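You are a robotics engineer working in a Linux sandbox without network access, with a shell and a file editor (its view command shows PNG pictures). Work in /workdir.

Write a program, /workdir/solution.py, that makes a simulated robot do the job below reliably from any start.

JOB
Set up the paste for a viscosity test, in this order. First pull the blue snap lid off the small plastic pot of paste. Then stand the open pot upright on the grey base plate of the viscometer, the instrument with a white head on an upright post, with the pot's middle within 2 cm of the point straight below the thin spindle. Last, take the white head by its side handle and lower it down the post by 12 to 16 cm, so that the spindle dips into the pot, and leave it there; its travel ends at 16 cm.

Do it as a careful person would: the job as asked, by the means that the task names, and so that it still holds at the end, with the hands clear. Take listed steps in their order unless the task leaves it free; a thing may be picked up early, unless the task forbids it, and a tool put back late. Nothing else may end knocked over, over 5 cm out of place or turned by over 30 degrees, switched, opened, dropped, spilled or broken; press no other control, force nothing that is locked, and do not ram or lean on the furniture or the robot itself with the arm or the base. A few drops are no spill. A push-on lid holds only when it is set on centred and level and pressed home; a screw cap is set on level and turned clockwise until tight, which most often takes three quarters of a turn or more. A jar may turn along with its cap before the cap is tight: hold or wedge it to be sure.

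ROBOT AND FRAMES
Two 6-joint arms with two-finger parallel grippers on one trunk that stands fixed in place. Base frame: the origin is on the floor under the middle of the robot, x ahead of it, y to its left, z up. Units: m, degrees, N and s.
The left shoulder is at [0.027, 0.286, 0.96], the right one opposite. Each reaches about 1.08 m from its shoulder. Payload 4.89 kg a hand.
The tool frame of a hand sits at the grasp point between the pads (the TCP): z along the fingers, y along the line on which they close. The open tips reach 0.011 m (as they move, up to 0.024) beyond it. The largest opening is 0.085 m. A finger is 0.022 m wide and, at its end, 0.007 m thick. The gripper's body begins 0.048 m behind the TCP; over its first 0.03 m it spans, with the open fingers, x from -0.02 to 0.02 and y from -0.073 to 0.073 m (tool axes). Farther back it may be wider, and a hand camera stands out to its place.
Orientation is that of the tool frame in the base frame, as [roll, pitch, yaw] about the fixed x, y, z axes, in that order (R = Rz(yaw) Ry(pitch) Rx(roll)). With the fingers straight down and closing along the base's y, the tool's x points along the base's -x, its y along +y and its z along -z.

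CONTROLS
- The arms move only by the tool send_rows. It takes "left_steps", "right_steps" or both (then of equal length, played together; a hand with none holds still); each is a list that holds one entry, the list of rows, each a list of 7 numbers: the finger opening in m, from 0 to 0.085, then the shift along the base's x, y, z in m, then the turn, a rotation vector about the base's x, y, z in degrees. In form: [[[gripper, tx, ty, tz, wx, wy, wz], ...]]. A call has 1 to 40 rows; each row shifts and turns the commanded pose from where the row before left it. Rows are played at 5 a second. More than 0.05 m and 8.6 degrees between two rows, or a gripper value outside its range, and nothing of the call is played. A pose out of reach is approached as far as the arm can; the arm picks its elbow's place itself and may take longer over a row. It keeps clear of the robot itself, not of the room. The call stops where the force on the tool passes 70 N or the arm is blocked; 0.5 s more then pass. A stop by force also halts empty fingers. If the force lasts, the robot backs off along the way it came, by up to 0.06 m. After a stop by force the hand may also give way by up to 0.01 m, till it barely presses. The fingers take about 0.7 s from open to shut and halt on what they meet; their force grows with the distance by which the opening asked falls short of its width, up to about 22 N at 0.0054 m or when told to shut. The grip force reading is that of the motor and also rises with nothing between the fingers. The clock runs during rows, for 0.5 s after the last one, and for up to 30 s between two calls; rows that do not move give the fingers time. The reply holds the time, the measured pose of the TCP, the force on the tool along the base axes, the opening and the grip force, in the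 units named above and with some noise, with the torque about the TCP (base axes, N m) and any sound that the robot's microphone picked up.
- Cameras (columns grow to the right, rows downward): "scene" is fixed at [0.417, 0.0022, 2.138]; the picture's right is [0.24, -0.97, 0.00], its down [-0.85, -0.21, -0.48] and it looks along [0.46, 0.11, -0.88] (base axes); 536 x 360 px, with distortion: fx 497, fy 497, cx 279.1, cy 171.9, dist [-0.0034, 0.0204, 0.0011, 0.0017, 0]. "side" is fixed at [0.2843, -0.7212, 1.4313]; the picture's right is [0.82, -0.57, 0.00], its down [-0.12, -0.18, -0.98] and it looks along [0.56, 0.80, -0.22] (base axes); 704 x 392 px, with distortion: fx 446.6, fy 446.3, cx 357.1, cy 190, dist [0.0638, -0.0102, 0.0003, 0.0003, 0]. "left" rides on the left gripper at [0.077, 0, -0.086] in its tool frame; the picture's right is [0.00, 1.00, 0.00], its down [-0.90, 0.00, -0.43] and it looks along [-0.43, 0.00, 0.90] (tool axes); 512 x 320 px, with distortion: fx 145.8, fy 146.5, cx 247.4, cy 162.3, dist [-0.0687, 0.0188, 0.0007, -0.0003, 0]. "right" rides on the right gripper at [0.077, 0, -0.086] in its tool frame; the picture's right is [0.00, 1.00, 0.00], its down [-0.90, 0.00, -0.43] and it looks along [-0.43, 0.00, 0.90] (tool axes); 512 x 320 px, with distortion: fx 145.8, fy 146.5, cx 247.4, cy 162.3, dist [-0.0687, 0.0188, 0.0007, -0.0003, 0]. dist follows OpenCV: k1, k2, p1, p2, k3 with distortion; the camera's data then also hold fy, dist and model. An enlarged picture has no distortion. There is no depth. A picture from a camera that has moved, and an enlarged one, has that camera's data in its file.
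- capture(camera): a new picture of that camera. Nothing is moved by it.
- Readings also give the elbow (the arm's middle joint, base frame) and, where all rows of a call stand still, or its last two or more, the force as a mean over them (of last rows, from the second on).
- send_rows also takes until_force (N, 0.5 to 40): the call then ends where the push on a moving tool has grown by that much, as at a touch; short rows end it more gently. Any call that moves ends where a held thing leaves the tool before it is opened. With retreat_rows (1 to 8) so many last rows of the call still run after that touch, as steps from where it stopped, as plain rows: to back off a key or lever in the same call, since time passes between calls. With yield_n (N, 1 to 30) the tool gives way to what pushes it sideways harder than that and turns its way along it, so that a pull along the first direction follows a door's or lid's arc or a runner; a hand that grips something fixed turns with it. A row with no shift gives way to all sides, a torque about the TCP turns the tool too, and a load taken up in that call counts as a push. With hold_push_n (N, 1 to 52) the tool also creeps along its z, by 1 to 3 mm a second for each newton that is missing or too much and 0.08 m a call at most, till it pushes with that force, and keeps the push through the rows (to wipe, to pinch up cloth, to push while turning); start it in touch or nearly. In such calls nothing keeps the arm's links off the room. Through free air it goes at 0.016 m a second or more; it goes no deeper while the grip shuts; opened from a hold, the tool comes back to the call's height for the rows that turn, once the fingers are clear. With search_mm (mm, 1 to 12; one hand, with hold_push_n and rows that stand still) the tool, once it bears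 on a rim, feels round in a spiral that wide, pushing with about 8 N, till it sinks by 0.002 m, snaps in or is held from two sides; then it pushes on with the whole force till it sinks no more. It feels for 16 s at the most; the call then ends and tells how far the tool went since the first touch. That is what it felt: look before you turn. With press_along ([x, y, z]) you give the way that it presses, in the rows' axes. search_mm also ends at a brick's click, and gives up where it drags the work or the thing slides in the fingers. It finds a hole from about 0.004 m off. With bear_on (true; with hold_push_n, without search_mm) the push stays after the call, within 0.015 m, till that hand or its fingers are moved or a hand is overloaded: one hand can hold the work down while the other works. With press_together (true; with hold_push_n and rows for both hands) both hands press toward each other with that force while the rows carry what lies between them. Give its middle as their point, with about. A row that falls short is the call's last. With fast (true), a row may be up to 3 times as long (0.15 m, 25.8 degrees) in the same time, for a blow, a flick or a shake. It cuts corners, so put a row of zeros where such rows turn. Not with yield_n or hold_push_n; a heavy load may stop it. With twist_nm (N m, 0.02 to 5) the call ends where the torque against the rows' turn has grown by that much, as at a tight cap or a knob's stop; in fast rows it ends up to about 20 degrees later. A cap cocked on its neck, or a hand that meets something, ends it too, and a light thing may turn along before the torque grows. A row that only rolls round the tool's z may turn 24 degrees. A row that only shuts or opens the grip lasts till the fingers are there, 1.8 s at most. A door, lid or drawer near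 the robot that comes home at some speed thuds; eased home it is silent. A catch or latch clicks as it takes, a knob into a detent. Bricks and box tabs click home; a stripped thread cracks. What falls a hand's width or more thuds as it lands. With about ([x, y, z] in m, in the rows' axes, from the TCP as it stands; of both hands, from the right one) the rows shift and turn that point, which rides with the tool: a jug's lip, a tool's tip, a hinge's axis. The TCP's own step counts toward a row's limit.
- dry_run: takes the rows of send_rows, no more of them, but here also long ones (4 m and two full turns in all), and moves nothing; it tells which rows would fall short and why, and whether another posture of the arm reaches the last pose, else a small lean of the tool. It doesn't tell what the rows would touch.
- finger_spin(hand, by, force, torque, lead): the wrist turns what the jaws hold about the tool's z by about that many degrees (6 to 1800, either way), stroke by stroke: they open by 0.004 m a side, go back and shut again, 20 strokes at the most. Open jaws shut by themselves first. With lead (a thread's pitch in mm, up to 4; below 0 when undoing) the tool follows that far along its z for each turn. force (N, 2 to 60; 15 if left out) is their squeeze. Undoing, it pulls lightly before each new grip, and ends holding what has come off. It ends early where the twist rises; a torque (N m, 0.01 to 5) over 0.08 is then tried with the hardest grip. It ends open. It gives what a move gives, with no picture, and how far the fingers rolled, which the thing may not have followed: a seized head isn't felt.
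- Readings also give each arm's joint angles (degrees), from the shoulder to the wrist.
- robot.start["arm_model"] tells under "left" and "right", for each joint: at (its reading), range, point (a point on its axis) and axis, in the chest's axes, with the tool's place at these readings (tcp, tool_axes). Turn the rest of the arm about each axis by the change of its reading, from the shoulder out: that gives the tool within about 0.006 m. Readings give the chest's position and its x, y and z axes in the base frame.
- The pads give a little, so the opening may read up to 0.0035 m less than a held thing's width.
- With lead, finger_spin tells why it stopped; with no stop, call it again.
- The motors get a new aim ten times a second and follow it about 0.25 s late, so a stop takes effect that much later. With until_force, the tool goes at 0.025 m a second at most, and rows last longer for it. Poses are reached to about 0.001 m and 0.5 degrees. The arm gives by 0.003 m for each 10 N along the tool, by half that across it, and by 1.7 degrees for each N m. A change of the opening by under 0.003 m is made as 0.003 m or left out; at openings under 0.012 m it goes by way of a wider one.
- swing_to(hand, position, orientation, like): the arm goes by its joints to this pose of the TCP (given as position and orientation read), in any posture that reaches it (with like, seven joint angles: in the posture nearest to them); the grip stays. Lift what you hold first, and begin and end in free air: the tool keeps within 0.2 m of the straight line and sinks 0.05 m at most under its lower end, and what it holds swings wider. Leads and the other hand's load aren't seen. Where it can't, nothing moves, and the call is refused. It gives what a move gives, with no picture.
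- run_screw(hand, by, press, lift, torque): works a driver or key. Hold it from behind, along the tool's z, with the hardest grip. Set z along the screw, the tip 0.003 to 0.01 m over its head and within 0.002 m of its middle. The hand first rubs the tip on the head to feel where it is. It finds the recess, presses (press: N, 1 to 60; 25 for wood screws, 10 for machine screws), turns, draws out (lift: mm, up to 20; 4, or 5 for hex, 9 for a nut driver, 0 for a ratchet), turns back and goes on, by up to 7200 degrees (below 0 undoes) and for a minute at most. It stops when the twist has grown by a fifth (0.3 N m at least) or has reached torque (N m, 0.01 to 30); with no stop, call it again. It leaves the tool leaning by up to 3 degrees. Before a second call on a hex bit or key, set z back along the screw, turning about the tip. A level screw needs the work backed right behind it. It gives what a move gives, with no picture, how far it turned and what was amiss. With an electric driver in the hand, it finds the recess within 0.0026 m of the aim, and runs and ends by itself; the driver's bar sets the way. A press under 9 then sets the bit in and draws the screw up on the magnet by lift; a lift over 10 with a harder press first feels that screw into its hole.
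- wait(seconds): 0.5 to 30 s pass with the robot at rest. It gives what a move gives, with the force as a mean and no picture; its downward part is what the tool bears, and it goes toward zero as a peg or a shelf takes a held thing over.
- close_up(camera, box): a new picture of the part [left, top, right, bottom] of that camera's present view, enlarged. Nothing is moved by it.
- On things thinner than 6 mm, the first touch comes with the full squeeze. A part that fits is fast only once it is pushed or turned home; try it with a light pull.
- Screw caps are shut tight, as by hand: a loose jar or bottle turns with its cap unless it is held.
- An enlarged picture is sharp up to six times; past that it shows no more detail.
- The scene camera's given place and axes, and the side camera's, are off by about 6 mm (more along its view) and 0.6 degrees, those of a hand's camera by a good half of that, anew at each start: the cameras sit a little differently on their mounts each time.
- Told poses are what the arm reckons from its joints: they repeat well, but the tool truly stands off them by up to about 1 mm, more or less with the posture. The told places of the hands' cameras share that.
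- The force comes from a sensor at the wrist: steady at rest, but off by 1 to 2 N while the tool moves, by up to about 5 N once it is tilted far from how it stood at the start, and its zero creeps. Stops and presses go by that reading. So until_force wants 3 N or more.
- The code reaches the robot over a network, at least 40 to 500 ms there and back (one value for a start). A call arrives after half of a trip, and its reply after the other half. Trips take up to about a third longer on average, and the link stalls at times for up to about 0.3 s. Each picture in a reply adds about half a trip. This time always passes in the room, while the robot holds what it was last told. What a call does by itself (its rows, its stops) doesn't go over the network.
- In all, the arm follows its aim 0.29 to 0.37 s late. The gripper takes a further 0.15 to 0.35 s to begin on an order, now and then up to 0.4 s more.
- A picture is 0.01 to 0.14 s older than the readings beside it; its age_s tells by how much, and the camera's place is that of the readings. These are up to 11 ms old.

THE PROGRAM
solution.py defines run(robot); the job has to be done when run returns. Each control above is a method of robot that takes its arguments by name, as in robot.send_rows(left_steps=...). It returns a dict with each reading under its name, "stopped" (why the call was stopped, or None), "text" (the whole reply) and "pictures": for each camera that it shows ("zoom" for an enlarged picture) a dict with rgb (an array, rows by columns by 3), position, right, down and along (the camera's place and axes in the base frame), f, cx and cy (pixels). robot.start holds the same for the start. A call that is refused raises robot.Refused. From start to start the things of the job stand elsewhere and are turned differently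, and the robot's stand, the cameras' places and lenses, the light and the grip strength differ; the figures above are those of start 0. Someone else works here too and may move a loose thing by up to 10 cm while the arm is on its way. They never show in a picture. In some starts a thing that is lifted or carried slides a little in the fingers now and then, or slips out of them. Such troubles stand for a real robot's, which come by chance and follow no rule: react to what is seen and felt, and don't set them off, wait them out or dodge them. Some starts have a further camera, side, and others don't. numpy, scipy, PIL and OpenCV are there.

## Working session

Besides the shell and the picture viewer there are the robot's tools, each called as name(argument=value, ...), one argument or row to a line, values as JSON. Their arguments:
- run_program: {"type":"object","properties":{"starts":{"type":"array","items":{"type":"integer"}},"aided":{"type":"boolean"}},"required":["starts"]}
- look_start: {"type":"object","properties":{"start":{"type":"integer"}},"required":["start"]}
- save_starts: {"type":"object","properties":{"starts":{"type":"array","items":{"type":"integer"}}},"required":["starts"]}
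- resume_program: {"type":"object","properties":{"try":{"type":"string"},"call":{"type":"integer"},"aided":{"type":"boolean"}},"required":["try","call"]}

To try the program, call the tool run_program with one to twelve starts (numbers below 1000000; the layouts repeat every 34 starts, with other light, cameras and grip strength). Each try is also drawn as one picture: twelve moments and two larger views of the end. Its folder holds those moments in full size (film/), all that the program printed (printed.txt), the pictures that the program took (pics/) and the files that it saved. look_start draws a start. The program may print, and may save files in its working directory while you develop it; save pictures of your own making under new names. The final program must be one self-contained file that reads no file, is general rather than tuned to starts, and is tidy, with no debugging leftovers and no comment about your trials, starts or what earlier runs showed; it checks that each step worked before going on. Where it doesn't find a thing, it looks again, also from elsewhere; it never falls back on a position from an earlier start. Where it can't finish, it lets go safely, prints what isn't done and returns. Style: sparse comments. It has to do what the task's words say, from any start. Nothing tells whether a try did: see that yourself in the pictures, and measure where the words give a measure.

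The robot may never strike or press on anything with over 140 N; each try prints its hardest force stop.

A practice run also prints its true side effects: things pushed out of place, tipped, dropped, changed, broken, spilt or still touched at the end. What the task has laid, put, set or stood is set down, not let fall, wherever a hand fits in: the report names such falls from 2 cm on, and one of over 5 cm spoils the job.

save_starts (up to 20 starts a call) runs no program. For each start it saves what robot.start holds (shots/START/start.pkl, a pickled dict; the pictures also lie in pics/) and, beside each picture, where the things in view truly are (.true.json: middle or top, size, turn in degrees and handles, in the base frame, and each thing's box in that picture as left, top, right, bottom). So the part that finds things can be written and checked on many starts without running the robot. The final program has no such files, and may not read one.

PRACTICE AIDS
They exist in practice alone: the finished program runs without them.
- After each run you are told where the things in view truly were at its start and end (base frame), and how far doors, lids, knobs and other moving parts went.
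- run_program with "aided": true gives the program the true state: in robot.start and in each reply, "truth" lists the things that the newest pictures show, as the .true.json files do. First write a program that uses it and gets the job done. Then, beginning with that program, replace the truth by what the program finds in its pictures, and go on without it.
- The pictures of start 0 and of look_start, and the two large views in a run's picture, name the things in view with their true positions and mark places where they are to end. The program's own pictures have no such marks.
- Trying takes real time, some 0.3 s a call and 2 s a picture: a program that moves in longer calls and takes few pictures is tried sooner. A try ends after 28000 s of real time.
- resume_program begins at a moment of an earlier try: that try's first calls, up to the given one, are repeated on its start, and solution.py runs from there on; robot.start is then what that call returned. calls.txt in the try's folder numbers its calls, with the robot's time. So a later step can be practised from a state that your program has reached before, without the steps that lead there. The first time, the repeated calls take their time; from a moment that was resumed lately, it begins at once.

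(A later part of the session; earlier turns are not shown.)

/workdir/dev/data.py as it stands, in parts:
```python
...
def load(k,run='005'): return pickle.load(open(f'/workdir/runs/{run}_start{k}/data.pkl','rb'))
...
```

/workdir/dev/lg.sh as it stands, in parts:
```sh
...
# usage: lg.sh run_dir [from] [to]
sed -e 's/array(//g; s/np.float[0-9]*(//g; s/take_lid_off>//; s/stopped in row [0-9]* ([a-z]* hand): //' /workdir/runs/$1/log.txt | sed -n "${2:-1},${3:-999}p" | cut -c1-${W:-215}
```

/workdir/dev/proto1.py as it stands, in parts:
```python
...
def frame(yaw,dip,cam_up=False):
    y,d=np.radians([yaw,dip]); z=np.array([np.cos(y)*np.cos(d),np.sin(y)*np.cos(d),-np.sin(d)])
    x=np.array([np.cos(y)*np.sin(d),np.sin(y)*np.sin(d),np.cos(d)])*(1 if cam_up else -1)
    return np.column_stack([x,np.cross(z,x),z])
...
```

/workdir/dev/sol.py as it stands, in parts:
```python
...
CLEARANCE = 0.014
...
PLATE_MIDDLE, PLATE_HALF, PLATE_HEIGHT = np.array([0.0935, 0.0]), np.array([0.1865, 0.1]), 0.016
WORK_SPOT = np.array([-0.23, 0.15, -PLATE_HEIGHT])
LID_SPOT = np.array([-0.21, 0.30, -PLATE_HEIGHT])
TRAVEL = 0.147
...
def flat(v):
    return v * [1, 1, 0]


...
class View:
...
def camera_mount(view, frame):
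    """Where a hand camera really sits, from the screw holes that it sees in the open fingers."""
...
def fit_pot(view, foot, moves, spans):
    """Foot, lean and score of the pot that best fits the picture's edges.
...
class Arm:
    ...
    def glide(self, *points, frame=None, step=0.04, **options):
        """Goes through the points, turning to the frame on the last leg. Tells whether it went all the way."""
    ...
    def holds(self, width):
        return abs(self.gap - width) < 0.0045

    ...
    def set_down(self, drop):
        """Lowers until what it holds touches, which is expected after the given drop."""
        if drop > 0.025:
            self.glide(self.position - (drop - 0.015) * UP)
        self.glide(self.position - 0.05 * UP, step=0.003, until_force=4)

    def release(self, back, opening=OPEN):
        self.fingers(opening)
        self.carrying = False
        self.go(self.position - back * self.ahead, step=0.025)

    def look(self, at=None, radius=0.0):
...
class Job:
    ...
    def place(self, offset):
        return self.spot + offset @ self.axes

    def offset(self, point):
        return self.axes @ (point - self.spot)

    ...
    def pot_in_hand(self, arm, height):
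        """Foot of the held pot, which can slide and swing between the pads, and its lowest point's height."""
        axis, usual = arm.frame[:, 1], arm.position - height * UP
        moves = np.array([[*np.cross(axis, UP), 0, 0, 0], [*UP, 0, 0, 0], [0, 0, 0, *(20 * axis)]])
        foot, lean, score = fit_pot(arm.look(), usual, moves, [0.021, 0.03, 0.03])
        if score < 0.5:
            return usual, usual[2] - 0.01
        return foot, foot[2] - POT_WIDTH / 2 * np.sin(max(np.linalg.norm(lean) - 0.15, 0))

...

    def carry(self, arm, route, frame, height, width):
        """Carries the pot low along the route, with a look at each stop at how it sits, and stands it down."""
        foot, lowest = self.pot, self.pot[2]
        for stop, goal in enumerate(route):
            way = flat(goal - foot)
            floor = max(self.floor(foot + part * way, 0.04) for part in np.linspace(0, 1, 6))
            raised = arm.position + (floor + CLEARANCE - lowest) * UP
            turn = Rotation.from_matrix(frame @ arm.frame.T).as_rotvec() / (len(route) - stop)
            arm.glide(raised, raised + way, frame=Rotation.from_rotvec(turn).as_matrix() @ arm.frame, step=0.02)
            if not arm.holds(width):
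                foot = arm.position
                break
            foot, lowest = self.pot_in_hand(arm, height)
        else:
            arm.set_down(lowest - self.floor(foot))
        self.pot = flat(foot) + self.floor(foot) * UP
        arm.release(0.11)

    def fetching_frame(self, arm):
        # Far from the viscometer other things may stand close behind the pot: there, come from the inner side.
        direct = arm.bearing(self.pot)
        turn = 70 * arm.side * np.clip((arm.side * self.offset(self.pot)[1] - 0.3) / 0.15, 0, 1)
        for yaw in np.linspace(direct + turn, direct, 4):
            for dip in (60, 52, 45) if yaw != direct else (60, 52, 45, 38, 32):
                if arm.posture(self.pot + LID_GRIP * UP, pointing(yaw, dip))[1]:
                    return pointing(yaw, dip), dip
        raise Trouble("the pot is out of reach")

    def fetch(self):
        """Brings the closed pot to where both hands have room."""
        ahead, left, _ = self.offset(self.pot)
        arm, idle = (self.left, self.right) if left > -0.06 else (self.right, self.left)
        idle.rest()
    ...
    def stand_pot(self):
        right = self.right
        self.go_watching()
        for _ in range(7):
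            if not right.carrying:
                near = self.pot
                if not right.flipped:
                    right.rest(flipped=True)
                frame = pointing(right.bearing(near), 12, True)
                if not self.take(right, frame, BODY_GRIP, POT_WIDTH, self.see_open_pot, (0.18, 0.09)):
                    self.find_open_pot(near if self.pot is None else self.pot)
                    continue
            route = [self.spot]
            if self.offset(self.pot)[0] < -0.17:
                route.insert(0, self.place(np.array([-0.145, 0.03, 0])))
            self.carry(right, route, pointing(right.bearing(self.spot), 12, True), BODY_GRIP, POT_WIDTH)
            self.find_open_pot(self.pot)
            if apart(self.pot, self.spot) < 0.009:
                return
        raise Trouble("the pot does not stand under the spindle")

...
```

```bash
cd /workdir && for d in runs/008_start4* runs/007*; do echo $d; grep -E "carry (l|r) |grip>fingers|set_down" $d/log.txt | sed -e 's/take_lid_off>//; s/STOP.*/STOP/' | cut -c1-175; done
```

```text
runs/008_start40
19 t31.0 take>grip>fingers l [0.7755, -0.0336, 0.9086] F [-0.6, 1.1, 1.6] g 0.0769 cup=[0.776, -0.034, 0.873]/0 lid=[0.776, -0.034, 0.914]/0  
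20 t33.9 fetch>carry l [0.7191, 0.0983, 0.9225] F [-0.9, 0.1, -0.6] g 0.0769 cup=[0.72, 0.098, 0.886]/0 lid=[0.72, 0.098, 0.928]/0  
22 t36.6 fetch>carry>set_down l [0.7193, 0.0983, 0.9087] F [-1.2, 0.6, 1.4] g 0.0769 cup=[0.72, 0.098, 0.873]/0 lid=[0.72, 0.098, 0.914]/0 STOP
33 t60.2 take>grip>fingers r [0.7201, 0.0972, 0.8719] F [-1.0, -2.7, 1.4] g 0.0677 cup=[0.72, 0.098, 0.873]/0 lid=[0.72, 0.098, 0.914]/0  
37 t67.1 take>grip>fingers l [0.7209, 0.0985, 0.9184] F [-0.5, 0.1, 1.4] g 0.0776 cup=[0.72, 0.098, 0.873]/0 lid=[0.72, 0.098, 0.914]/0  
40 t74.0 pull_lid>lay_lid_aside>set_down l [0.739, 0.2492, 0.8443] F [-0.5, -0.2, 0.8] g 0.0776 cup=[0.72, 0.098, 0.873]/0 lid=[0.738, 0.248, 0.84]/0 STOP
46 t86.5 stand_pot>carry r [0.804, -0.0212, 0.8855] F [-0.8, -2.1, -0.6] g 0.0677 cup=[0.804, -0.021, 0.886]/0 lid=[0.738, 0.248, 0.835]/0  
48 t90.1 stand_pot>carry r [0.9497, -0.0501, 0.9007] F [-0.2, -2.6, -0.3] g 0.0677 cup=[0.95, -0.049, 0.901]/1 lid=[0.738, 0.248, 0.835]/0  
50 t92.9 stand_pot>carry>set_down r [0.9504, -0.0499, 0.8883] F [-0.1, -2.6, 0.2] g 0.0677 cup=[0.95, -0.049, 0.889]/0 lid=[0.738, 0.248, 0.835]/0 STOP
62 t117.0 take_handle>grip>fingers r [0.9937, -0.1399, 1.2813] F [-0.1, -2.2, 1.5] g 0.0137 cup=[0.95, -0.05, 0.889]/0 lid=[0.738, 0.248, 0.835]/0  
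runs/008_start41
19 t31.9 take>grip>fingers l [0.7303, -0.0668, 0.9093] F [-1.5, 0.3, 1.0] g 0.078 cup=[0.732, -0.067, 0.873]/0 lid=[0.732, -0.067, 0.914]/0  
20 t34.3 fetch>carry l [0.7246, 0.0161, 0.9244] F [-1.2, 0.6, -0.9] g 0.078 cup=[0.727, 0.016, 0.888]/1 lid=[0.727, 0.016, 0.929]/1  
22 t37.2 fetch>carry l [0.7218, 0.0975, 0.9214] F [-1.1, 0.2, -0.9] g 0.078 cup=[0.724, 0.098, 0.885]/0 lid=[0.724, 0.098, 0.927]/0  
24 t39.9 fetch>carry>set_down l [0.7218, 0.0975, 0.9094] F [-1.2, 0.6, 1.0] g 0.078 cup=[0.724, 0.098, 0.873]/0 lid=[0.724, 0.098, 0.914]/0 STOP
35 t64.4 take>grip>fingers r [0.7238, 0.0976, 0.8703] F [-1.4, -1.1, 1.3] g 0.0675 cup=[0.724, 0.097, 0.873]/0 lid=[0.724, 0.097, 0.914]/0  
39 t71.6 take>grip>fingers l [0.7245, 0.0974, 0.9198] F [0.2, 0.3, 1.2] g 0.078 cup=[0.724, 0.097, 0.873]/0 lid=[0.724, 0.098, 0.914]/0  
42 t78.8 pull_lid>lay_lid_aside>set_down l [0.7392, 0.2493, 0.8448] F [-0.5, -0.1, 1.2] g 0.0771 cup=[0.724, 0.098, 0.873]/0 lid=[0.739, 0.249, 0.84]/0 STOP
48 t91.6 stand_pot>carry r [0.805, -0.02, 0.8841] F [-1.1, -0.2, 0.2] g 0.0675 cup=[0.805, -0.02, 0.886]/0 lid=[0.74, 0.248, 0.835]/0  
50 t95.2 stand_pot>carry r [0.9507, -0.0492, 0.9022] F [-1.0, 0.0, 0.2] g 0.0675 cup=[0.951, -0.049, 0.904]/0 lid=[0.74, 0.248, 0.835]/0  
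52 t98.1 stand_pot>carry>set_down r [0.9513, -0.0491, 0.8865] F [-0.8, -0.3, 1.9] g 0.0675 cup=[0.951, -0.049, 0.889]/0 lid=[0.74, 0.248, 0.835]/0 STOP
64 t122.8 take_handle>grip>fingers r [0.9936, -0.14, 1.2833] F [-2.0, 0.7, 1.2] g 0.0135 cup=[0.951, -0.049, 0.889]/0 lid=[0.74, 0.248, 0.835]/0  
runs/008_start42
19 t29.7 take>grip>fingers l [0.9754, 0.1826, 0.9072] F [-0.7, -1.3, 1.4] g 0.0768 cup=[0.977, 0.182, 0.873]/0 lid=[0.977, 0.182, 0.914]/0  
20 t32.0 fetch>carry l [0.8785, 0.1925, 0.9212] F [-0.5, -1.6, -0.8] g 0.0768 cup=[0.881, 0.192, 0.886]/0 lid=[0.88, 0.192, 0.928]/0  
22 t34.8 fetch>carry l [0.7798, 0.2012, 0.9215] F [-0.7, -1.6, -0.8] g 0.0768 cup=[0.782, 0.2, 0.887]/0 lid=[0.782, 0.2, 0.928]/0  
24 t37.4 fetch>carry l [0.7192, 0.1505, 0.9221] F [-0.2, -1.2, -0.5] g 0.0768 cup=[0.721, 0.15, 0.887]/0 lid=[0.721, 0.15, 0.928]/0  
26 t40.0 fetch>carry>set_down l [0.7197, 0.1507, 0.9078] F [0.1, -1.4, 0.5] g 0.0768 cup=[0.722, 0.15, 0.873]/0 lid=[0.722, 0.15, 0.914]/0 STOP
37 t63.4 take>grip>fingers r [0.7212, 0.1508, 0.8712] F [0.6, -3.1, -0.4] g 0.0667 cup=[0.722, 0.15, 0.873]/0 lid=[0.722, 0.15, 0.914]/0  
41 t69.9 take>grip>fingers l [0.7224, 0.1509, 0.918] F [-0.1, 1.0, 1.2] g 0.0771 cup=[0.722, 0.15, 0.873]/0 lid=[0.722, 0.15, 0.914]/0  
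44 t76.7 pull_lid>lay_lid_aside>set_down l [0.7418, 0.2995, 0.8433] F [0.6, -0.2, 1.0] g 0.0771 cup=[0.722, 0.15, 0.873]/0 lid=[0.741, 0.299, 0.839]/0 STOP
50 t89.0 stand_pot>carry r [0.8073, 0.0291, 0.8855] F [0.3, -2.7, -1.4] g 0.0676 cup=[0.808, 0.029, 0.873]/0 lid=[0.741, 0.298, 0.835]/0  
52 t92.5 stand_pot>carry r [0.9495, -0.0015, 0.9202] F [-2.6, -2.4, 11.4] g 0.0684 cup=[0.928, -0.011, 0.898]/33 lid=[0.741, 0.298, 0.835]/0  
54 t94.2 stand_pot>carry>set_down r [0.95, -0.0017, 0.9205] F [0.5, -2.2, 1.2] g 0.0684 cup=[0.928, -0.011, 0.898]/33 lid=[0.741, 0.298, 0.835]/0 STOP
64 t110.2 take>grip>fingers r [0.9039, -0.0207, 0.8883] F [0.1, -2.6, 0.1] g 0.0667 cup=[0.906, -0.02, 0.889]/0 lid=[0.741, 0.298, 0.835]/0  
65 t112.1 stand_pot>carry r [0.9519, -0.0003, 0.9004] F [-0.1, -2.6, 0.2] g 0.0673 cup=[0.953, 0.0, 0.889]/0 lid=[0.741, 0.298, 0.835]/0  
67 t113.8 stand_pot>carry>set_down r [0.9518, -0.0003, 0.9004] F [0.5, -2.5, 0.4] g 0.0673 cup=[0.953, -0.001, 0.889]/0 lid=[0.741, 0.298, 0.835]/0 STOP
79 t137.4 take_handle>grip>fingers r [0.9946, -0.0884, 1.2813] F [-4.2, 0.6, -0.3] g 0.0136 cup=[0.953, -0.001, 0.889]/0 lid=[0.741, 0.298, 0.835]/0  
runs/008_start43
19 t33.4 take>grip>fingers l [0.9947, 0.1009, 0.9089] F [-0.3, -0.7, 4.5] g 0.0772 cup=[0.996, 0.101, 0.873]/0 lid=[0.996, 0.101, 0.914]/0  
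20 t36.1 fetch>carry l [0.8868, 0.1075, 0.9218] F [-0.7, -1.1, 2.4] g 0.0772 cup=[0.888, 0.107, 0.885]/0 lid=[0.888, 0.107, 0.927]/0  
22 t39.4 fetch>carry l [0.7805, 0.1125, 0.9209] F [-0.7, -1.2, 2.4] g 0.0772 cup=[0.781, 0.112, 0.884]/0 lid=[0.781, 0.112, 0.926]/0  
24 t42.3 fetch>carry l [0.7189, 0.098, 0.9208] F [-0.3, -0.9, 2.7] g 0.0772 cup=[0.72, 0.098, 0.884]/0 lid=[0.72, 0.098, 0.926]/0  
26 t44.9 fetch>carry>set_down l [0.7193, 0.0979, 0.9091] F [0.2, -0.5, 3.7] g 0.0772 cup=[0.72, 0.098, 0.873]/0 lid=[0.72, 0.098, 0.914]/0 STOP
37 t69.8 take>grip>fingers r [0.7219, 0.0995, 0.8709] F [-2.4, 2.3, 0.4] g 0.0668 cup=[0.72, 0.098, 0.873]/0 lid=[0.72, 0.098, 0.914]/0  
41 t77.1 take>grip>fingers l [0.7208, 0.0986, 0.9177] F [-0.1, 0.8, 0.8] g 0.0768 cup=[0.72, 0.098, 0.873]/0 lid=[0.72, 0.098, 0.914]/0  
44 t84.2 pull_lid>lay_lid_aside>set_down l [0.738, 0.2493, 0.8447] F [0.1, 0.2, 0.8] g 0.0768 cup=[0.72, 0.098, 0.873]/0 lid=[0.737, 0.249, 0.841]/0 STOP
50 t97.4 stand_pot>carry r [0.8055, -0.02, 0.8846] F [-2.2, 2.6, -1.6] g 0.0668 cup=[0.804, -0.021, 0.886]/0 lid=[0.738, 0.248, 0.835]/0  
52 t101.1 stand_pot>carry r [0.9514, -0.0484, 0.9002] F [-1.9, 1.6, -1.5] g 0.0668 cup=[0.95, -0.049, 0.902]/0 lid=[0.738, 0.248, 0.835]/0  
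54 t104.1 stand_pot>carry>set_down r [0.9529, -0.0484, 0.8871] F [-2.1, 1.9, 0.8] g 0.0668 cup=[0.951, -0.049, 0.889]/0 lid=[0.738, 0.248, 0.835]/0 STOP
66 t129.7 take_handle>grip>fingers r [0.9963, -0.1388, 1.2813] F [-3.7, 2.9, 0.0] g 0.0137 cup=[0.951, -0.049, 0.889]/0 lid=[0.738, 0.248, 0.835]/0  
runs/008_start44
19 t30.9 take>grip>fingers l [0.6755, 0.5121, 0.9071] F [-0.4, 0.5, -0.5] g 0.078 cup=[0.675, 0.512, 0.873]/0 lid=[0.675, 0.512, 0.914]/0  
20 t33.7 fetch>carry l [0.6901, 0.3746, 0.9215] F [0.0, -0.6, -1.8] g 0.078 cup=[0.69, 0.375, 0.887]/0 lid=[0.69, 0.375, 0.929]/0  
22 t37.1 fetch>carry l [0.7064, 0.2389, 0.9181] F [-0.2, -0.8, -1.8] g 0.078 cup=[0.706, 0.239, 0.883]/0 lid=[0.706, 0.239, 0.925]/0  
24 t40.4 fetch>carry l [0.7209, 0.0996, 0.9182] F [-0.4, -1.3, -1.5] g 0.078 cup=[0.721, 0.1, 0.884]/0 lid=[0.72, 0.1, 0.925]/0  
26 t43.0 fetch>carry>set_down l [0.7209, 0.0997, 0.9073] F [-0.2, -1.4, 0.5] g 0.078 cup=[0.721, 0.1, 0.873]/0 lid=[0.721, 0.1, 0.914]/0 STOP
37 t67.1 take>grip>fingers r [0.7205, 0.1026, 0.8706] F [-3.7, 0.7, 4.4] g 0.068 cup=[0.72, 0.102, 0.873]/0 lid=[0.72, 0.102, 0.914]/0  
41 t74.0 take>grip>fingers l [0.7208, 0.1022, 0.9184] F [-0.5, 0.2, 0.6] g 0.0784 cup=[0.72, 0.102, 0.873]/0 lid=[0.72, 0.102, 0.914]/0  
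44 t81.0 pull_lid>lay_lid_aside>set_down l [0.7389, 0.2497, 0.8443] F [-0.5, 0.0, 0.4] g 0.0784 cup=[0.721, 0.102, 0.873]/0 lid=[0.738, 0.249, 0.84]/0 STOP
50 t93.7 stand_pot>carry r [0.8054, -0.0208, 0.8841] F [-3.0, 0.7, 2.9] g 0.068 cup=[0.805, -0.022, 0.886]/0 lid=[0.738, 0.249, 0.835]/0  
52 t97.2 stand_pot>carry r [0.95, -0.0497, 0.8984] F [-2.6, 0.1, 2.0] g 0.068 cup=[0.949, -0.05, 0.901]/0 lid=[0.738, 0.249, 0.835]/0  
54 t99.9 stand_pot>carry>set_down r [0.9504, -0.0493, 0.8866] F [-2.7, 0.3, 3.9] g 0.068 cup=[0.95, -0.05, 0.889]/0 lid=[0.738, 0.249, 0.835]/0 STOP
66 t125.2 take_handle>grip>fingers r [0.9921, -0.1404, 1.2803] F [-6.5, 2.2, 4.7] g 0.0136 cup=[0.95, -0.05, 0.889]/0 lid=[0.738, 0.249, 0.835]/0  
runs/008_start45
19 t31.9 take>grip>fingers l [0.6551, 0.3465, 0.9051] F [-1.0, 0.3, 0.1] g 0.0771 cup=[0.652, 0.345, 0.873]/0 lid=[0.652, 0.345, 0.914]/0  
20 t34.8 fetch>carry l [0.688, 0.2226, 0.9204] F [-0.5, -0.2, -1.0] g 0.0771 cup=[0.684, 0.223, 0.888]/0 lid=[0.684, 0.223, 0.929]/0  
22 t38.4 fetch>carry l [0.7369, 0.1003, 0.9059] F [-0.3, -0.1, -0.3] g 0.0771 cup=[0.733, 0.102, 0.873]/1 lid=[0.734, 0.102, 0.915]/1  
24 t40.3 fetch>carry>set_down l [0.7368, 0.1003, 0.9054] F [-0.1, -0.1, 1.1] g 0.0771 cup=[0.733, 0.102, 0.873]/1 lid=[0.734, 0.102, 0.915]/1 STOP
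35 t65.1 take>grip>fingers r [0.7328, 0.1025, 0.8712] F [-1.6, 2.9, -2.1] g 0.0675 cup=[0.733, 0.102, 0.873]/0 lid=[0.733, 0.102, 0.914]/0  
39 t72.1 take>grip>fingers l [0.7341, 0.1031, 0.9194] F [0.0, 0.4, 2.0] g 0.078 cup=[0.733, 0.103, 0.873]/0 lid=[0.733, 0.103, 0.914]/0  
42 t79.3 pull_lid>lay_lid_aside>set_down l [0.7419, 0.2492, 0.8445] F [-0.3, -0.1, 1.1] g 0.078 cup=[0.733, 0.103, 0.873]/0 lid=[0.741, 0.248, 0.839]/0 STOP
48 t92.6 stand_pot>carry r [0.8051, -0.0215, 0.8852] F [-2.4, 3.5, -4.0] g 0.0675 cup=[0.805, -0.021, 0.886]/0 lid=[0.74, 0.249, 0.835]/0  
50 t96.3 stand_pot>carry r [0.9473, -0.0537, 0.899] F [-3.2, 2.7, -4.2] g 0.0675 cup=[0.948, -0.054, 0.9]/0 lid=[0.74, 0.249, 0.835]/0  
52 t99.0 stand_pot>carry>set_down r [0.9478, -0.0535, 0.8875] F [-3.1, 2.7, -2.1] g 0.0675 cup=[0.948, -0.054, 0.889]/0 lid=[0.74, 0.249, 0.835]/0 STOP
64 t124.8 take_handle>grip>fingers r [0.9931, -0.1407, 1.2798] F [-6.5, 6.1, -3.5] g 0.0135 cup=[0.948, -0.054, 0.889]/0 lid=[0.74, 0.249, 0.835]/0  
runs/008_start46
19 t34.5 take>grip>fingers l [0.7894, 0.1272, 0.908] F [-1.6, -1.0, 0.4] g 0.0768 cup=[0.792, 0.127, 0.873]/0 lid=[0.792, 0.127, 0.914]/0  
20 t36.3 fetch>carry l [0.7787, 0.1362, 0.922] F [-1.0, -0.7, -1.1] g 0.0768 cup=[0.781, 0.136, 0.887]/0 lid=[0.781, 0.136, 0.929]/0  
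22 t39.4 fetch>carry l [0.7177, 0.0992, 0.9207] F [-1.0, -0.4, -1.2] g 0.0768 cup=[0.721, 0.099, 0.885]/1 lid=[0.721, 0.099, 0.927]/1  
24 t42.4 fetch>carry>set_down l [0.7183, 0.0992, 0.908] F [-1.0, -0.3, 0.7] g 0.0768 cup=[0.721, 0.099, 0.873]/0 lid=[0.721, 0.099, 0.914]/0 STOP
35 t68.5 take>grip>fingers r [0.7214, 0.0999, 0.8712] F [6.2, -0.6, -3.8] g 0.0676 cup=[0.721, 0.099, 0.873]/0 lid=[0.721, 0.099, 0.914]/0  
39 t76.2 take>grip>fingers l [0.7213, 0.0998, 0.9163] F [1.0, -0.1, 1.3] g 0.0775 cup=[0.721, 0.1, 0.873]/0 lid=[0.721, 0.1, 0.914]/0  
42 t83.9 pull_lid>lay_lid_aside>set_down l [0.7404, 0.249, 0.8432] F [0.0, 0.1, 0.6] g 0.0775 cup=[0.721, 0.1, 0.873]/0 lid=[0.74, 0.249, 0.841]/0 STOP
48 t97.9 stand_pot>carry r [0.8023, -0.0216, 0.8852] F [6.5, 0.6, -4.6] g 0.0676 cup=[0.802, -0.022, 0.887]/0 lid=[0.74, 0.249, 0.835]/0  
50 t101.9 stand_pot>carry r [0.9451, -0.0533, 0.8997] F [6.0, 0.8, -4.3] g 0.0676 cup=[0.945, -0.054, 0.901]/1 lid=[0.74, 0.249, 0.835]/0  
52 t105.0 stand_pot>carry>set_down r [0.9453, -0.0533, 0.8874] F [6.6, 1.3, -2.0] g 0.0676 cup=[0.945, -0.054, 0.889]/1 lid=[0.74, 0.249, 0.835]/0 STOP
64 t132.1 take_handle>grip>fingers r [0.9903, -0.1421, 1.2813] F [4.0, 1.5, -3.5] g 0.0137 cup=[0.945, -0.054, 0.889]/0 lid=[0.74, 0.249, 0.835]/0  
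runs/008_start47
19 t31.2 take>grip>fingers l [0.9712, 0.2897, 0.9114] F [0.6, 0.4, 0.0] g 0.078 cup=[0.972, 0.29, 0.873]/0 lid=[0.972, 0.29, 0.914]/0  
20 t34.2 fetch>carry l [0.8451, 0.2205, 0.9229] F [0.9, 1.1, -1.5] g 0.078 cup=[0.846, 0.221, 0.884]/0 lid=[0.846, 0.221, 0.926]/0  
22 t37.9 fetch>carry l [0.7165, 0.151, 0.9244] F [1.0, 1.0, -2.9] g 0.078 cup=[0.717, 0.151, 0.886]/0 lid=[0.717, 0.151, 0.927]/0  
24 t40.5 fetch>carry>set_down l [0.7171, 0.1511, 0.9111] F [1.1, 0.6, -0.6] g 0.078 cup=[0.718, 0.151, 0.873]/0 lid=[0.718, 0.151, 0.914]/0 STOP
35 t65.2 take>grip>fingers r [0.7192, 0.1503, 0.869] F [-0.1, 3.8, 2.0] g 0.0677 cup=[0.718, 0.151, 0.873]/0 lid=[0.718, 0.151, 0.914]/0  
39 t72.2 take>grip>fingers l [0.7212, 0.1536, 0.922] F [2.9, -1.4, 1.2] g 0.078 cup=[0.718, 0.152, 0.873]/0 lid=[0.718, 0.152, 0.914]/0  
42 t79.3 pull_lid>lay_lid_aside>set_down l [0.739, 0.3005, 0.8448] F [0.2, -0.6, 1.0] g 0.078 cup=[0.719, 0.152, 0.873]/0 lid=[0.736, 0.298, 0.837]/0 STOP
48 t92.2 stand_pot>carry r [0.8041, 0.0304, 0.8825] F [0.4, 5.2, 0.5] g 0.0677 cup=[0.803, 0.032, 0.886]/0 lid=[0.735, 0.298, 0.835]/0  
50 t95.9 stand_pot>carry r [0.9493, 0.0016, 0.8992] F [0.1, 5.4, 0.4] g 0.0677 cup=[0.948, 0.003, 0.903]/0 lid=[0.735, 0.298, 0.835]/0  
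52 t98.7 stand_pot>carry>set_down r [0.9491, 0.0013, 0.8851] F [0.4, 5.4, 2.4] g 0.0677 cup=[0.948, 0.003, 0.889]/0 lid=[0.735, 0.298, 0.835]/0 STOP
64 t123.8 take_handle>grip>fingers r [0.9934, -0.0915, 1.282] F [2.8, 2.6, 3.2] g 0.0136 cup=[0.948, 0.003, 0.889]/0 lid=[0.735, 0.298, 0.835]/0  
runs/007_start25
19 t30.4 take>grip>fingers l [1.0482, 0.2877, 0.9087] F [0.0, -0.1, 1.1] g 0.0776 cup=[1.049, 0.288, 0.873]/0 lid=[1.049, 0.288, 0.914]/0  
20 t32.9 fetch>carry l [0.9592, 0.2226, 0.9231] F [0.2, -0.1, 0.8] g 0.0771 cup=[0.967, 0.225, 0.873]/1 lid=[0.966, 0.225, 0.915]/1  
22 t35.9 fetch>carry l [0.87, 0.1583, 0.9334] F [0.2, 0.5, -1.0] g 0.0771 cup=[0.878, 0.158, 0.883]/1 lid=[0.877, 0.159, 0.925]/1  
24 t39.0 fetch>carry l [0.7803, 0.0946, 0.9343] F [0.0, 1.1, -0.5] g 0.0771 cup=[0.788, 0.092, 0.884]/1 lid=[0.787, 0.092, 0.926]/1  
26 t41.6 fetch>carry l [0.7149, 0.0506, 0.9357] F [0.2, 0.8, -0.3] g 0.0771 cup=[0.721, 0.046, 0.886]/1 lid=[0.721, 0.047, 0.927]/1  
28 t44.1 fetch>carry>set_down l [0.7152, 0.0503, 0.9232] F [-0.1, 0.3, 1.7] g 0.0771 cup=[0.721, 0.046, 0.873]/1 lid=[0.722, 0.047, 0.915]/1 STOP
39 t67.4 take>grip>fingers r [0.7208, 0.0455, 0.8703] F [-2.4, -0.6, 1.0] g 0.068 cup=[0.721, 0.046, 0.873]/0 lid=[0.721, 0.046, 0.914]/0  
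43 t74.0 take>grip>fingers l [0.7226, 0.0459, 0.9184] F [-1.2, 1.6, 1.1] g 0.0781 cup=[0.721, 0.045, 0.873]/0 lid=[0.721, 0.045, 0.914]/0  
46 t80.2 pull_lid>lay_lid_aside>set_down l [0.7407, 0.1996, 0.859] F [0.4, 0.2, -0.3] g 0.0771 cup=[0.721, 0.046, 0.873]/0 lid=[0.74, 0.199, 0.847]/6  
47 t81.9 pull_lid>lay_lid_aside>set_down l [0.7408, 0.1995, 0.8504] F [-0.1, 0.6, 0.2] g 0.0771 cup=[0.721, 0.046, 0.873]/0 lid=[0.74, 0.199, 0.839]/6 STOP
54 t93.9 stand_pot>carry r [0.8136, -0.0133, 0.9001] F [-2.1, -0.1, -0.4] g 0.068 cup=[0.814, -0.013, 0.902]/0 lid=[0.74, 0.198, 0.835]/0  
56 t97.0 stand_pot>carry r [0.9065, -0.0727, 0.8989] F [-1.8, -0.3, 0.1] g 0.068 cup=[0.906, -0.073, 0.901]/1 lid=[0.74, 0.198, 0.835]/0  
58 t99.4 stand_pot>carry r [0.9504, -0.1006, 0.8989] F [-2.4, -1.0, -0.6] g 0.068 cup=[0.95, -0.1, 0.901]/0 lid=[0.74, 0.198, 0.835]/0  
60 t101.8 stand_pot>carry>set_down r [0.9506, -0.1, 0.8862] F [-2.4, -0.5, 1.0] g 0.068 cup=[0.951, -0.1, 0.889]/0 lid=[0.74, 0.198, 0.835]/0 STOP
72 t125.7 take_handle>grip>fingers r [0.9952, -0.1887, 1.2818] F [-4.0, 1.9, 0.2] g 0.0136 cup=[0.951, -0.1, 0.889]/0 lid=[0.74, 0.198, 0.835]/0  
runs/007_start6
19 t32.2 take>grip>fingers l [0.7755, -0.0319, 0.9082] F [0.3, -1.1, -3.0] g 0.0772 cup=[0.777, -0.033, 0.873]/0 lid=[0.777, -0.033, 0.914]/0  
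20 t34.8 fetch>carry l [0.7319, 0.0698, 0.9205] F [0.6, -1.9, -4.7] g 0.0772 cup=[0.734, 0.069, 0.885]/0 lid=[0.733, 0.069, 0.927]/0  
22 t37.3 fetch>carry l [0.7185, 0.0981, 0.9188] F [0.4, -2.3, -4.3] g 0.0772 cup=[0.72, 0.098, 0.883]/0 lid=[0.72, 0.097, 0.925]/0  
24 t39.8 fetch>carry>set_down l [0.7188, 0.0983, 0.9082] F [0.1, -0.9, -1.6] g 0.0772 cup=[0.721, 0.098, 0.873]/0 lid=[0.721, 0.097, 0.914]/0 STOP
35 t64.3 take>grip>fingers r [0.7215, 0.0971, 0.8708] F [-2.4, 0.4, 2.2] g 0.0675 cup=[0.722, 0.097, 0.873]/0 lid=[0.722, 0.097, 0.914]/0  
39 t71.3 take>grip>fingers l [0.7229, 0.0984, 0.9179] F [0.2, 0.9, 1.2] g 0.078 cup=[0.722, 0.097, 0.873]/0 lid=[0.722, 0.097, 0.914]/0  
42 t77.8 pull_lid>lay_lid_aside>set_down l [0.7357, 0.25, 0.8571] F [0.4, 0.3, -0.2] g 0.0772 cup=[0.722, 0.097, 0.873]/0 lid=[0.735, 0.249, 0.854]/0  
43 t80.0 pull_lid>lay_lid_aside>set_down l [0.7358, 0.2498, 0.8441] F [1.1, 0.2, 0.5] g 0.0772 cup=[0.722, 0.097, 0.873]/0 lid=[0.735, 0.249, 0.841]/0 STOP
50 t93.2 stand_pot>carry r [0.815, 0.0383, 0.9005] F [-2.6, 1.1, 0.7] g 0.0675 cup=[0.815, 0.039, 0.902]/0 lid=[0.735, 0.249, 0.835]/0  
52 t96.5 stand_pot>carry r [0.9078, -0.0196, 0.8976] F [-1.9, 1.1, 0.6] g 0.0673 cup=[0.907, -0.02, 0.899]/0 lid=[0.735, 0.249, 0.835]/0  
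54 t99.2 stand_pot>carry r [0.9507, -0.047, 0.8977] F [-2.4, 1.5, 0.8] g 0.0673 cup=[0.95, -0.047, 0.899]/0 lid=[0.735, 0.249, 0.835]/0  
56 t101.9 stand_pot>carry>set_down r [0.9509, -0.0467, 0.8868] F [-1.9, 0.9, 2.4] g 0.0673 cup=[0.95, -0.047, 0.889]/0 lid=[0.735, 0.249, 0.835]/0 STOP
69 t127.9 take_handle>grip>fingers r [0.9965, -0.1381, 1.2789] F [1.8, -0.6, 3.4] g 0.0135 cup=[0.95, -0.047, 0.889]/0 lid=[0.735, 0.249, 0.835]/0  
```

```bash
cd /workdir && cat > dev/t_hand.py <<'EOF'
import sys, glob, pickle, numpy as np
sys.path.insert(0,'dev')
import sol
from scipy.spatial.transform import Rotation
np.set_printoptions(precision=1, suppress=True, linewidth=200)
class R: pass
UP=sol.UP
for d in sorted(glob.glob('runs/00[78]_*')):
    D=pickle.load(open(d+'/data.pkl','rb'))
    st={e['cam']:e for e in D if e['tag']=='start'}
    mounts={}
    for h in ('left','right'):
        fr=Rotation.from_euler('xyz',st[h]['st'][h+'_orientation'],degrees=True).as_matrix()
        mounts[h]=sol.camera_mount(sol.View(st[h]['pic'],np.zeros(3)),fr)
    for e in D:
        if 'pot_in_hand' not in e['tag']: continue
        h=e['cam']; pos=np.array(e['st'][h+'_position']); fr=Rotation.from_euler('xyz',e['st'][h+'_orientation'],degrees=True).as_matrix()
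        v=sol.View(e['pic'],pos+fr@mounts[h])
        height=sol.LID_GRIP if e['n']<32 else sol.BODY_GRIP
        axis,usual=fr[:,1],pos-height*UP
        moves=np.array([[*np.cross(axis,UP),0,0,0],[*UP,0,0,0],[0,0,0,*(20*axis)]])
        true=np.array(e['T']['mixing cup']['centre'])-0.0425*UP
        out=[]
        for start,spans in ((usual,[0.021,0.03,0.03]),(usual-0.018*UP,[0.021,0.018,0.03]),(usual-0.018*UP,[0.012,0.018,0.03])):
            f,l,s=sol.fit_pot(v,start,moves,spans)
            out.append(f"{1000*(f-true)} lean {np.degrees(l@axis):.0f} s {s:.2f}")
        print(d[5:],e['n'],h[0],'tilt',e['T']['mixing cup'].get('tilt'),1000*(true-usual),' | '.join(out))
EOF
python dev/t_hand.py
```

```text
007_start25 21 l tilt 1 [  7.8   2.4 -14.6] [-4.1 -0.9  2.6] lean -0 s 0.78 | [-4.1 -0.9  2.6] lean -0 s 0.78 | [-4.1 -0.9  2.6] lean -0 s 0.78
007_start25 23 l tilt 1 [  8.   -0.3 -14.9] [-4.8  0.5  2.9] lean 1 s 0.76 | [-4.8  0.5  2.9] lean 1 s 0.76 | [-4.8  0.5  2.9] lean 1 s 0.76
007_start25 25 l tilt 1 [  7.7  -2.6 -14.8] [-1.2  0.7  1.1] lean -7 s 0.69 | [-1.2  0.7  1.1] lean -7 s 0.69 | [-1.2  0.7  1.1] lean -7 s 0.69
007_start25 27 l tilt 1 [  6.1  -4.6 -14.2] [0.7 0.8 0.5] lean -7 s 0.62 | [0.7 0.8 0.5] lean -7 s 0.62 | [0.7 0.8 0.5] lean -7 s 0.62
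007_start25 55 r tilt 0 [ 0.4  0.3 -0.6] [1.1 0.7 1.6] lean 1 s 0.80 | [1.1 0.7 1.6] lean 1 s 0.80 | [1.1 0.7 1.6] lean 1 s 0.80
007_start25 57 r tilt 1 [ 0.5 -0.3 -0.4] [0.4 0.7 1.4] lean -0 s 0.71 | [0.4 0.7 1.4] lean -0 s 0.71 | [0.4 0.7 1.4] lean -0 s 0.71
007_start25 59 r tilt 0 [-0.4  0.6 -0.4] [2.1 0.  0.4] lean 1 s 0.74 | [2.1 0.  0.4] lean 1 s 0.74 | [2.1 0.  0.4] lean 1 s 0.74
007_start6 21 l tilt 0 [ 2.1 -0.8  0. ] [-3.   1.3  1.2] lean -6 s 0.69 | [-3.   1.3  1.2] lean -6 s 0.69 | [-3.   1.3  1.2] lean -6 s 0.69
007_start6 23 l tilt 0 [ 1.5 -0.1 -0.3] [-4.2  1.4  3.3] lean -0 s 0.71 | [-2.4  0.5  1.5] lean -6 s 0.71 | [-2.4  0.5  1.5] lean -6 s 0.71
007_start6 51 r tilt 0 [ 0.   0.7 -1. ] [-0.6 -1.2  2. ] lean -1 s 0.69 | [-0.6 -1.2  2. ] lean -1 s 0.69 | [-0.6 -1.2  2. ] lean -1 s 0.69
007_start6 53 r tilt 0 [-0.8 -0.4 -1.1] [-0.1 -0.1  1.1] lean -0 s 0.67 | [-0.1 -0.1  1.1] lean -0 s 0.67 | [-0.1 -0.1  1.1] lean -0 s 0.67
007_start6 55 r tilt 0 [-0.7  0.  -1.2] [-0.2 -0.4  1.2] lean -0 s 0.67 | [-0.2 -0.4  1.2] lean -0 s 0.67 | [-0.2 -0.4  1.2] lean -0 s 0.67
008_start40 21 l tilt 0 [ 0.9 -0.3 -1. ] [-1.1  0.4  2.3] lean -7 s 0.70 | [-1.1  0.4  2.3] lean -7 s 0.70 | [-1.1  0.4  2.3] lean -7 s 0.70
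008_start40 47 r tilt 0 [ 0.   0.2 -2. ] [ 0.  -0.2  2. ] lean -0 s 0.74 | [ 0.  -0.2  2. ] lean -0 s 0.74 | [ 0.  -0.2  2. ] lean -0 s 0.74
008_start40 49 r tilt 1 [ 0.3  0.1 -2.2] [0.6 0.3 2.2] lean -0 s 0.71 | [0.6 0.3 2.2] lean -0 s 0.71 | [0.6 0.3 2.2] lean -0 s 0.71
008_start41 21 l tilt 1 [ 2.4 -0.1 -0.9] [-5.   1.6  3.9] lean -0 s 0.70 | [-1.7 -0.3  2.2] lean -7 s 0.74 | [-1.7 -0.3  2.2] lean -7 s 0.74
008_start41 23 l tilt 0 [ 2.2 -0.5 -0.9] [-3.3  1.   3.9] lean -1 s 0.74 | [ 0.1 -0.6  2.3] lean -8 s 0.74 | [ 0.1 -0.6  2.3] lean -8 s 0.74
008_start41 49 r tilt 0 [ 0.   0.  -0.6] [-1.5 -1.   0.6] lean -1 s 0.90 | [-1.5 -1.   0.6] lean -1 s 0.90 | [-1.5 -1.   0.6] lean -1 s 0.90
008_start41 51 r tilt 0 [ 0.3  0.2 -0.7] [-2.  -0.9  0.7] lean -1 s 0.84 | [-2.  -0.9  0.7] lean -1 s 0.84 | [-2.  -0.9  0.7] lean -1 s 0.84
008_start42 21 l tilt 0 [ 2.5 -0.5  0.3] [-0.8 -0.  -0. ] lean -7 s 0.72 | [-0.8 -0.  -0. ] lean -7 s 0.72 | [-0.8 -0.  -0. ] lean -7 s 0.72
008_start42 23 l tilt 0 [ 2.2 -1.2  1. ] [ 0.4  0.3 -0.7] lean -7 s 0.69 | [ 0.4  0.3 -0.7] lean -7 s 0.69 | [ 0.4  0.3 -0.7] lean -7 s 0.69
008_start42 25 l tilt 0 [ 1.8 -0.5  0.4] [-10.5   4.    8.1] lean 9 s 0.74 | [-0.1 -0.2  0.9] lean -7 s 0.69 | [-0.1 -0.2  0.9] lean -7 s 0.69
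008_start42 51 r tilt 0 [ -0.3  -0.1 -15. ] [1.8 1.1 1. ] lean 1 s 0.74 | [1.8 1.1 1. ] lean 1 s 0.74 | [1.8 1.1 1. ] lean 1 s 0.74
008_start42 53 r tilt 33 [-21.5  -9.5 -24.7] [-13.3  -6.9  -0.8] lean -28 s 0.46 | [-13.3  -6.9  -0.8] lean -28 s 0.46 | [-4.  -2.5 -9.4] lean -29 s 0.44
008_start42 66 r tilt 0 [  1.1   0.3 -13.9] [1.4 0.9 0.9] lean 1 s 0.67 | [1.4 0.9 0.9] lean 1 s 0.67 | [1.4 0.9 0.9] lean 1 s 0.67
008_start43 21 l tilt 0 [ 1.2 -0.5 -1.3] [-1.4  0.6  2.6] lean -7 s 0.70 | [-1.4  0.6  2.6] lean -7 s 0.70 | [-1.4  0.6  2.6] lean -7 s 0.70
008_start43 23 l tilt 0 [ 0.5 -0.5 -1.4] [-0.7  0.6  2.7] lean -7 s 0.69 | [-0.7  0.6  2.7] lean -7 s 0.69 | [-0.7  0.6  2.7] lean -7 s 0.69
008_start43 25 l tilt 0 [ 1.1  0.  -1.3] [-1.3  0.1  2.6] lean -7 s 0.71 | [-1.3  0.1  2.6] lean -7 s 0.71 | [-1.3  0.1  2.6] lean -7 s 0.71
008_start43 51 r tilt 0 [-1.5 -1.  -1.1] [1.3 0.9 1.1] lean 1 s 0.67 | [-0.2 -0.1  1.1] lean -0 s 0.69 | [-0.2 -0.1  1.1] lean -0 s 0.69
008_start43 53 r tilt 0 [-1.4 -0.6 -0.7] [-0.4 -0.2  0.7] lean -0 s 0.66 | [-0.4 -0.2  0.7] lean -0 s 0.66 | [-0.4 -0.2  0.7] lean -0 s 0.66
008_start44 21 l tilt 0 [-0.1  0.4  1. ] [-1.5 -1.9  2.3] lean -7 s 0.75 | [-1.5 -1.9  2.3] lean -7 s 0.75 | [-1.5 -1.9  2.3] lean -7 s 0.75
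008_start44 23 l tilt 0 [-0.4  0.1  0.4] [-1.8 -0.5  2.9] lean -7 s 0.72 | [-1.8 -0.5  2.9] lean -7 s 0.72 | [-1.8 -0.5  2.9] lean -7 s 0.72
008_start44 25 l tilt 0 [0.1 0.4 1.3] [-2.3  0.7  4.1] lean -8 s 0.68 | [-2.1  0.6  2. ] lean -7 s 0.67 | [-2.1  0.6  2. ] lean -7 s 0.67
008_start44 51 r tilt 0 [-0.4 -0.2 -0.6] [-0.4 -0.4  1.6] lean -0 s 0.79 | [-0.4 -0.4  1.6] lean -0 s 0.79 | [-0.4 -0.4  1.6] lean -0 s 0.79
008_start44 53 r tilt 0 [-1.  -0.3  0.1] [ 2.7  1.  -0.1] lean 1 s 0.73 | [ 2.7  1.  -0.1] lean 1 s 0.73 | [ 2.7  1.  -0.1] lean 1 s 0.73
008_start45 21 l tilt 0 [-4.   0.4  3.1] [-11.3  -1.3  12.4] lean 9 s 0.75 | [ 11.9   0.1 -36.3] lean 25 s 0.72 | [ 0.8 -0.6  1.2] lean -7 s 0.70
008_start45 23 l tilt 1 [-3.9  1.7  2.6] [-1.1  0.8 -0.5] lean -3 s 0.69 | [ 10.2  -4.7 -35.8] lean 25 s 0.70 | [-1.1  0.8 -0.5] lean -3 s 0.69
008_start45 49 r tilt 0 [-0.1  0.5 -1.7] [3.1 1.5 1.7] lean 2 s 0.71 | [3.1 1.5 1.7] lean 2 s 0.71 | [3.1 1.5 1.7] lean 2 s 0.71
008_start45 51 r tilt 0 [ 0.7 -0.3 -1.5] [3.5 2.1 0.5] lean 2 s 0.68 | [3.5 2.1 0.5] lean 2 s 0.68 | [3.5 2.1 0.5] lean 2 s 0.68
008_start46 21 l tilt 0 [ 2.3 -0.2  0.5] [-1.6 -0.1  0.8] lean -7 s 0.67 | [-1.6 -0.1  0.8] lean -7 s 0.67 | [-1.6 -0.1  0.8] lean -7 s 0.67
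008_start46 23 l tilt 1 [ 3.3 -0.2 -0.2] [-3.5  0.3  1.5] lean -7 s 0.66 | [-3.5  0.3  1.5] lean -7 s 0.66 | [-3.5  0.3  1.5] lean -7 s 0.66
008_start46 49 r tilt 0 [-0.3 -0.4 -0.7] [1.8 1.4 0.7] lean 1 s 0.73 | [1.8 1.4 0.7] lean 1 s 0.73 | [1.8 1.4 0.7] lean 1 s 0.73
008_start46 51 r tilt 1 [-0.1 -0.7 -1.2] [2.7 1.8 1.2] lean 1 s 0.68 | [2.7 1.8 1.2] lean 1 s 0.68 | [2.7 1.8 1.2] lean 1 s 0.68
008_start47 21 l tilt 0 [ 0.9  0.5 -3.4] [ 0.8 -1.   2.7] lean -7 s 0.73 | [ 0.8 -1.   2.7] lean -7 s 0.73 | [ 0.8 -1.   2.7] lean -7 s 0.73
008_start47 23 l tilt 0 [ 0.5  0.  -2.9] [ 0.2 -0.3  2.2] lean -7 s 0.67 | [ 0.2 -0.3  2.2] lean -7 s 0.67 | [ 0.2 -0.3  2.2] lean -7 s 0.67
008_start47 49 r tilt 0 [-1.1  1.6  1. ] [-0.5 -2.8  1. ] lean -0 s 0.81 | [-0.5 -2.8  1. ] lean -0 s 0.81 | [-0.5 -2.8  1. ] lean -0 s 0.81
008_start47 51 r tilt 0 [-1.3  1.4  1.3] [ 0.4 -1.8 -0.3] lean -0 s 0.77 | [ 0.4 -1.8 -0.3] lean -0 s 0.77 | [ 0.4 -1.8 -0.3] lean -0 s 0.77
```

```bash
cd /workdir && cp dev/sol.py dev/sol_v1.py && python - <<'EOF'
s=open('dev/sol.py').read()
s=s.replace("""fit_pot(arm.look(), usual, moves, [0.021, 0.03, 0.03])""","""fit_pot(arm.look(), usual - 0.018 * UP, moves, [0.012, 0.018, 0.03])""")
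a=s.index("    def carry(self"); b=s.index("    def fetching_frame")
s=s[:a]+'''    def carry(self, arm, route, frame, height, width):
        """Carries the pot low along the route, with a look at each stop at how it sits, and stands it down.

        It is stood down early where it has slid far in the fingers or has met the plate's edge."""
        foot, lowest = self.pot, self.pot[2]
        for _ in range(len(route) + 4):
            way = flat(route[0] - foot)
            floor = max(self.floor(foot + part * way, 0.04) for part in np.linspace(0, 1, 6))
            raised = arm.position + (floor + CLEARANCE - lowest) * UP
            if floor <= self.floor(foot):
                turn = Rotation.from_matrix(frame @ arm.frame.T).as_rotvec() / len(route)
                arm.glide(raised, raised + way, frame=Rotation.from_rotvec(turn).as_matrix() @ arm.frame, step=0.02)
                route = route[1:]
            elif lowest < floor + CLEARANCE / 2:
                arm.glide(raised)
            elif arm.glide(raised + way, step=0.005, until_force=3.5):
                route = route[1:]
            else:
                arm.glide(raised, step=0.01)
                route = []
            if not arm.holds(width):
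                foot = arm.position
                break
            foot, lowest = self.pot_in_hand(arm, height)
            if not route or arm.position[2] - foot[2] > height + 0.025:
                break
        if arm.holds(width):
            arm.set_down(lowest - self.floor(foot))
        self.pot = flat(foot) + self.floor(foot) * UP
        arm.release(0.11)

'''+s[b:]
s=s.replace("""            if self.offset(self.pot)[0] < -0.17:
                route.insert(0, self.place(np.array([-0.145, 0.03, 0])))
""","""            if self.floor(self.pot) < self.spot[2]:
                route = [self.place(offset) for offset in DOORSTEP] + route
""")
s=s.replace("""LID_SPOT = np""","""DOORSTEP = np.array([[-0.14, 0.0, -PLATE_HEIGHT], [-0.085, 0.0, 0.0]])
LID_SPOT = np""")
open('dev/sol.py','w').write(s)
EOF
cat dev/sol.py dev/harness.py > solution.py
```

```text
(no output)
```

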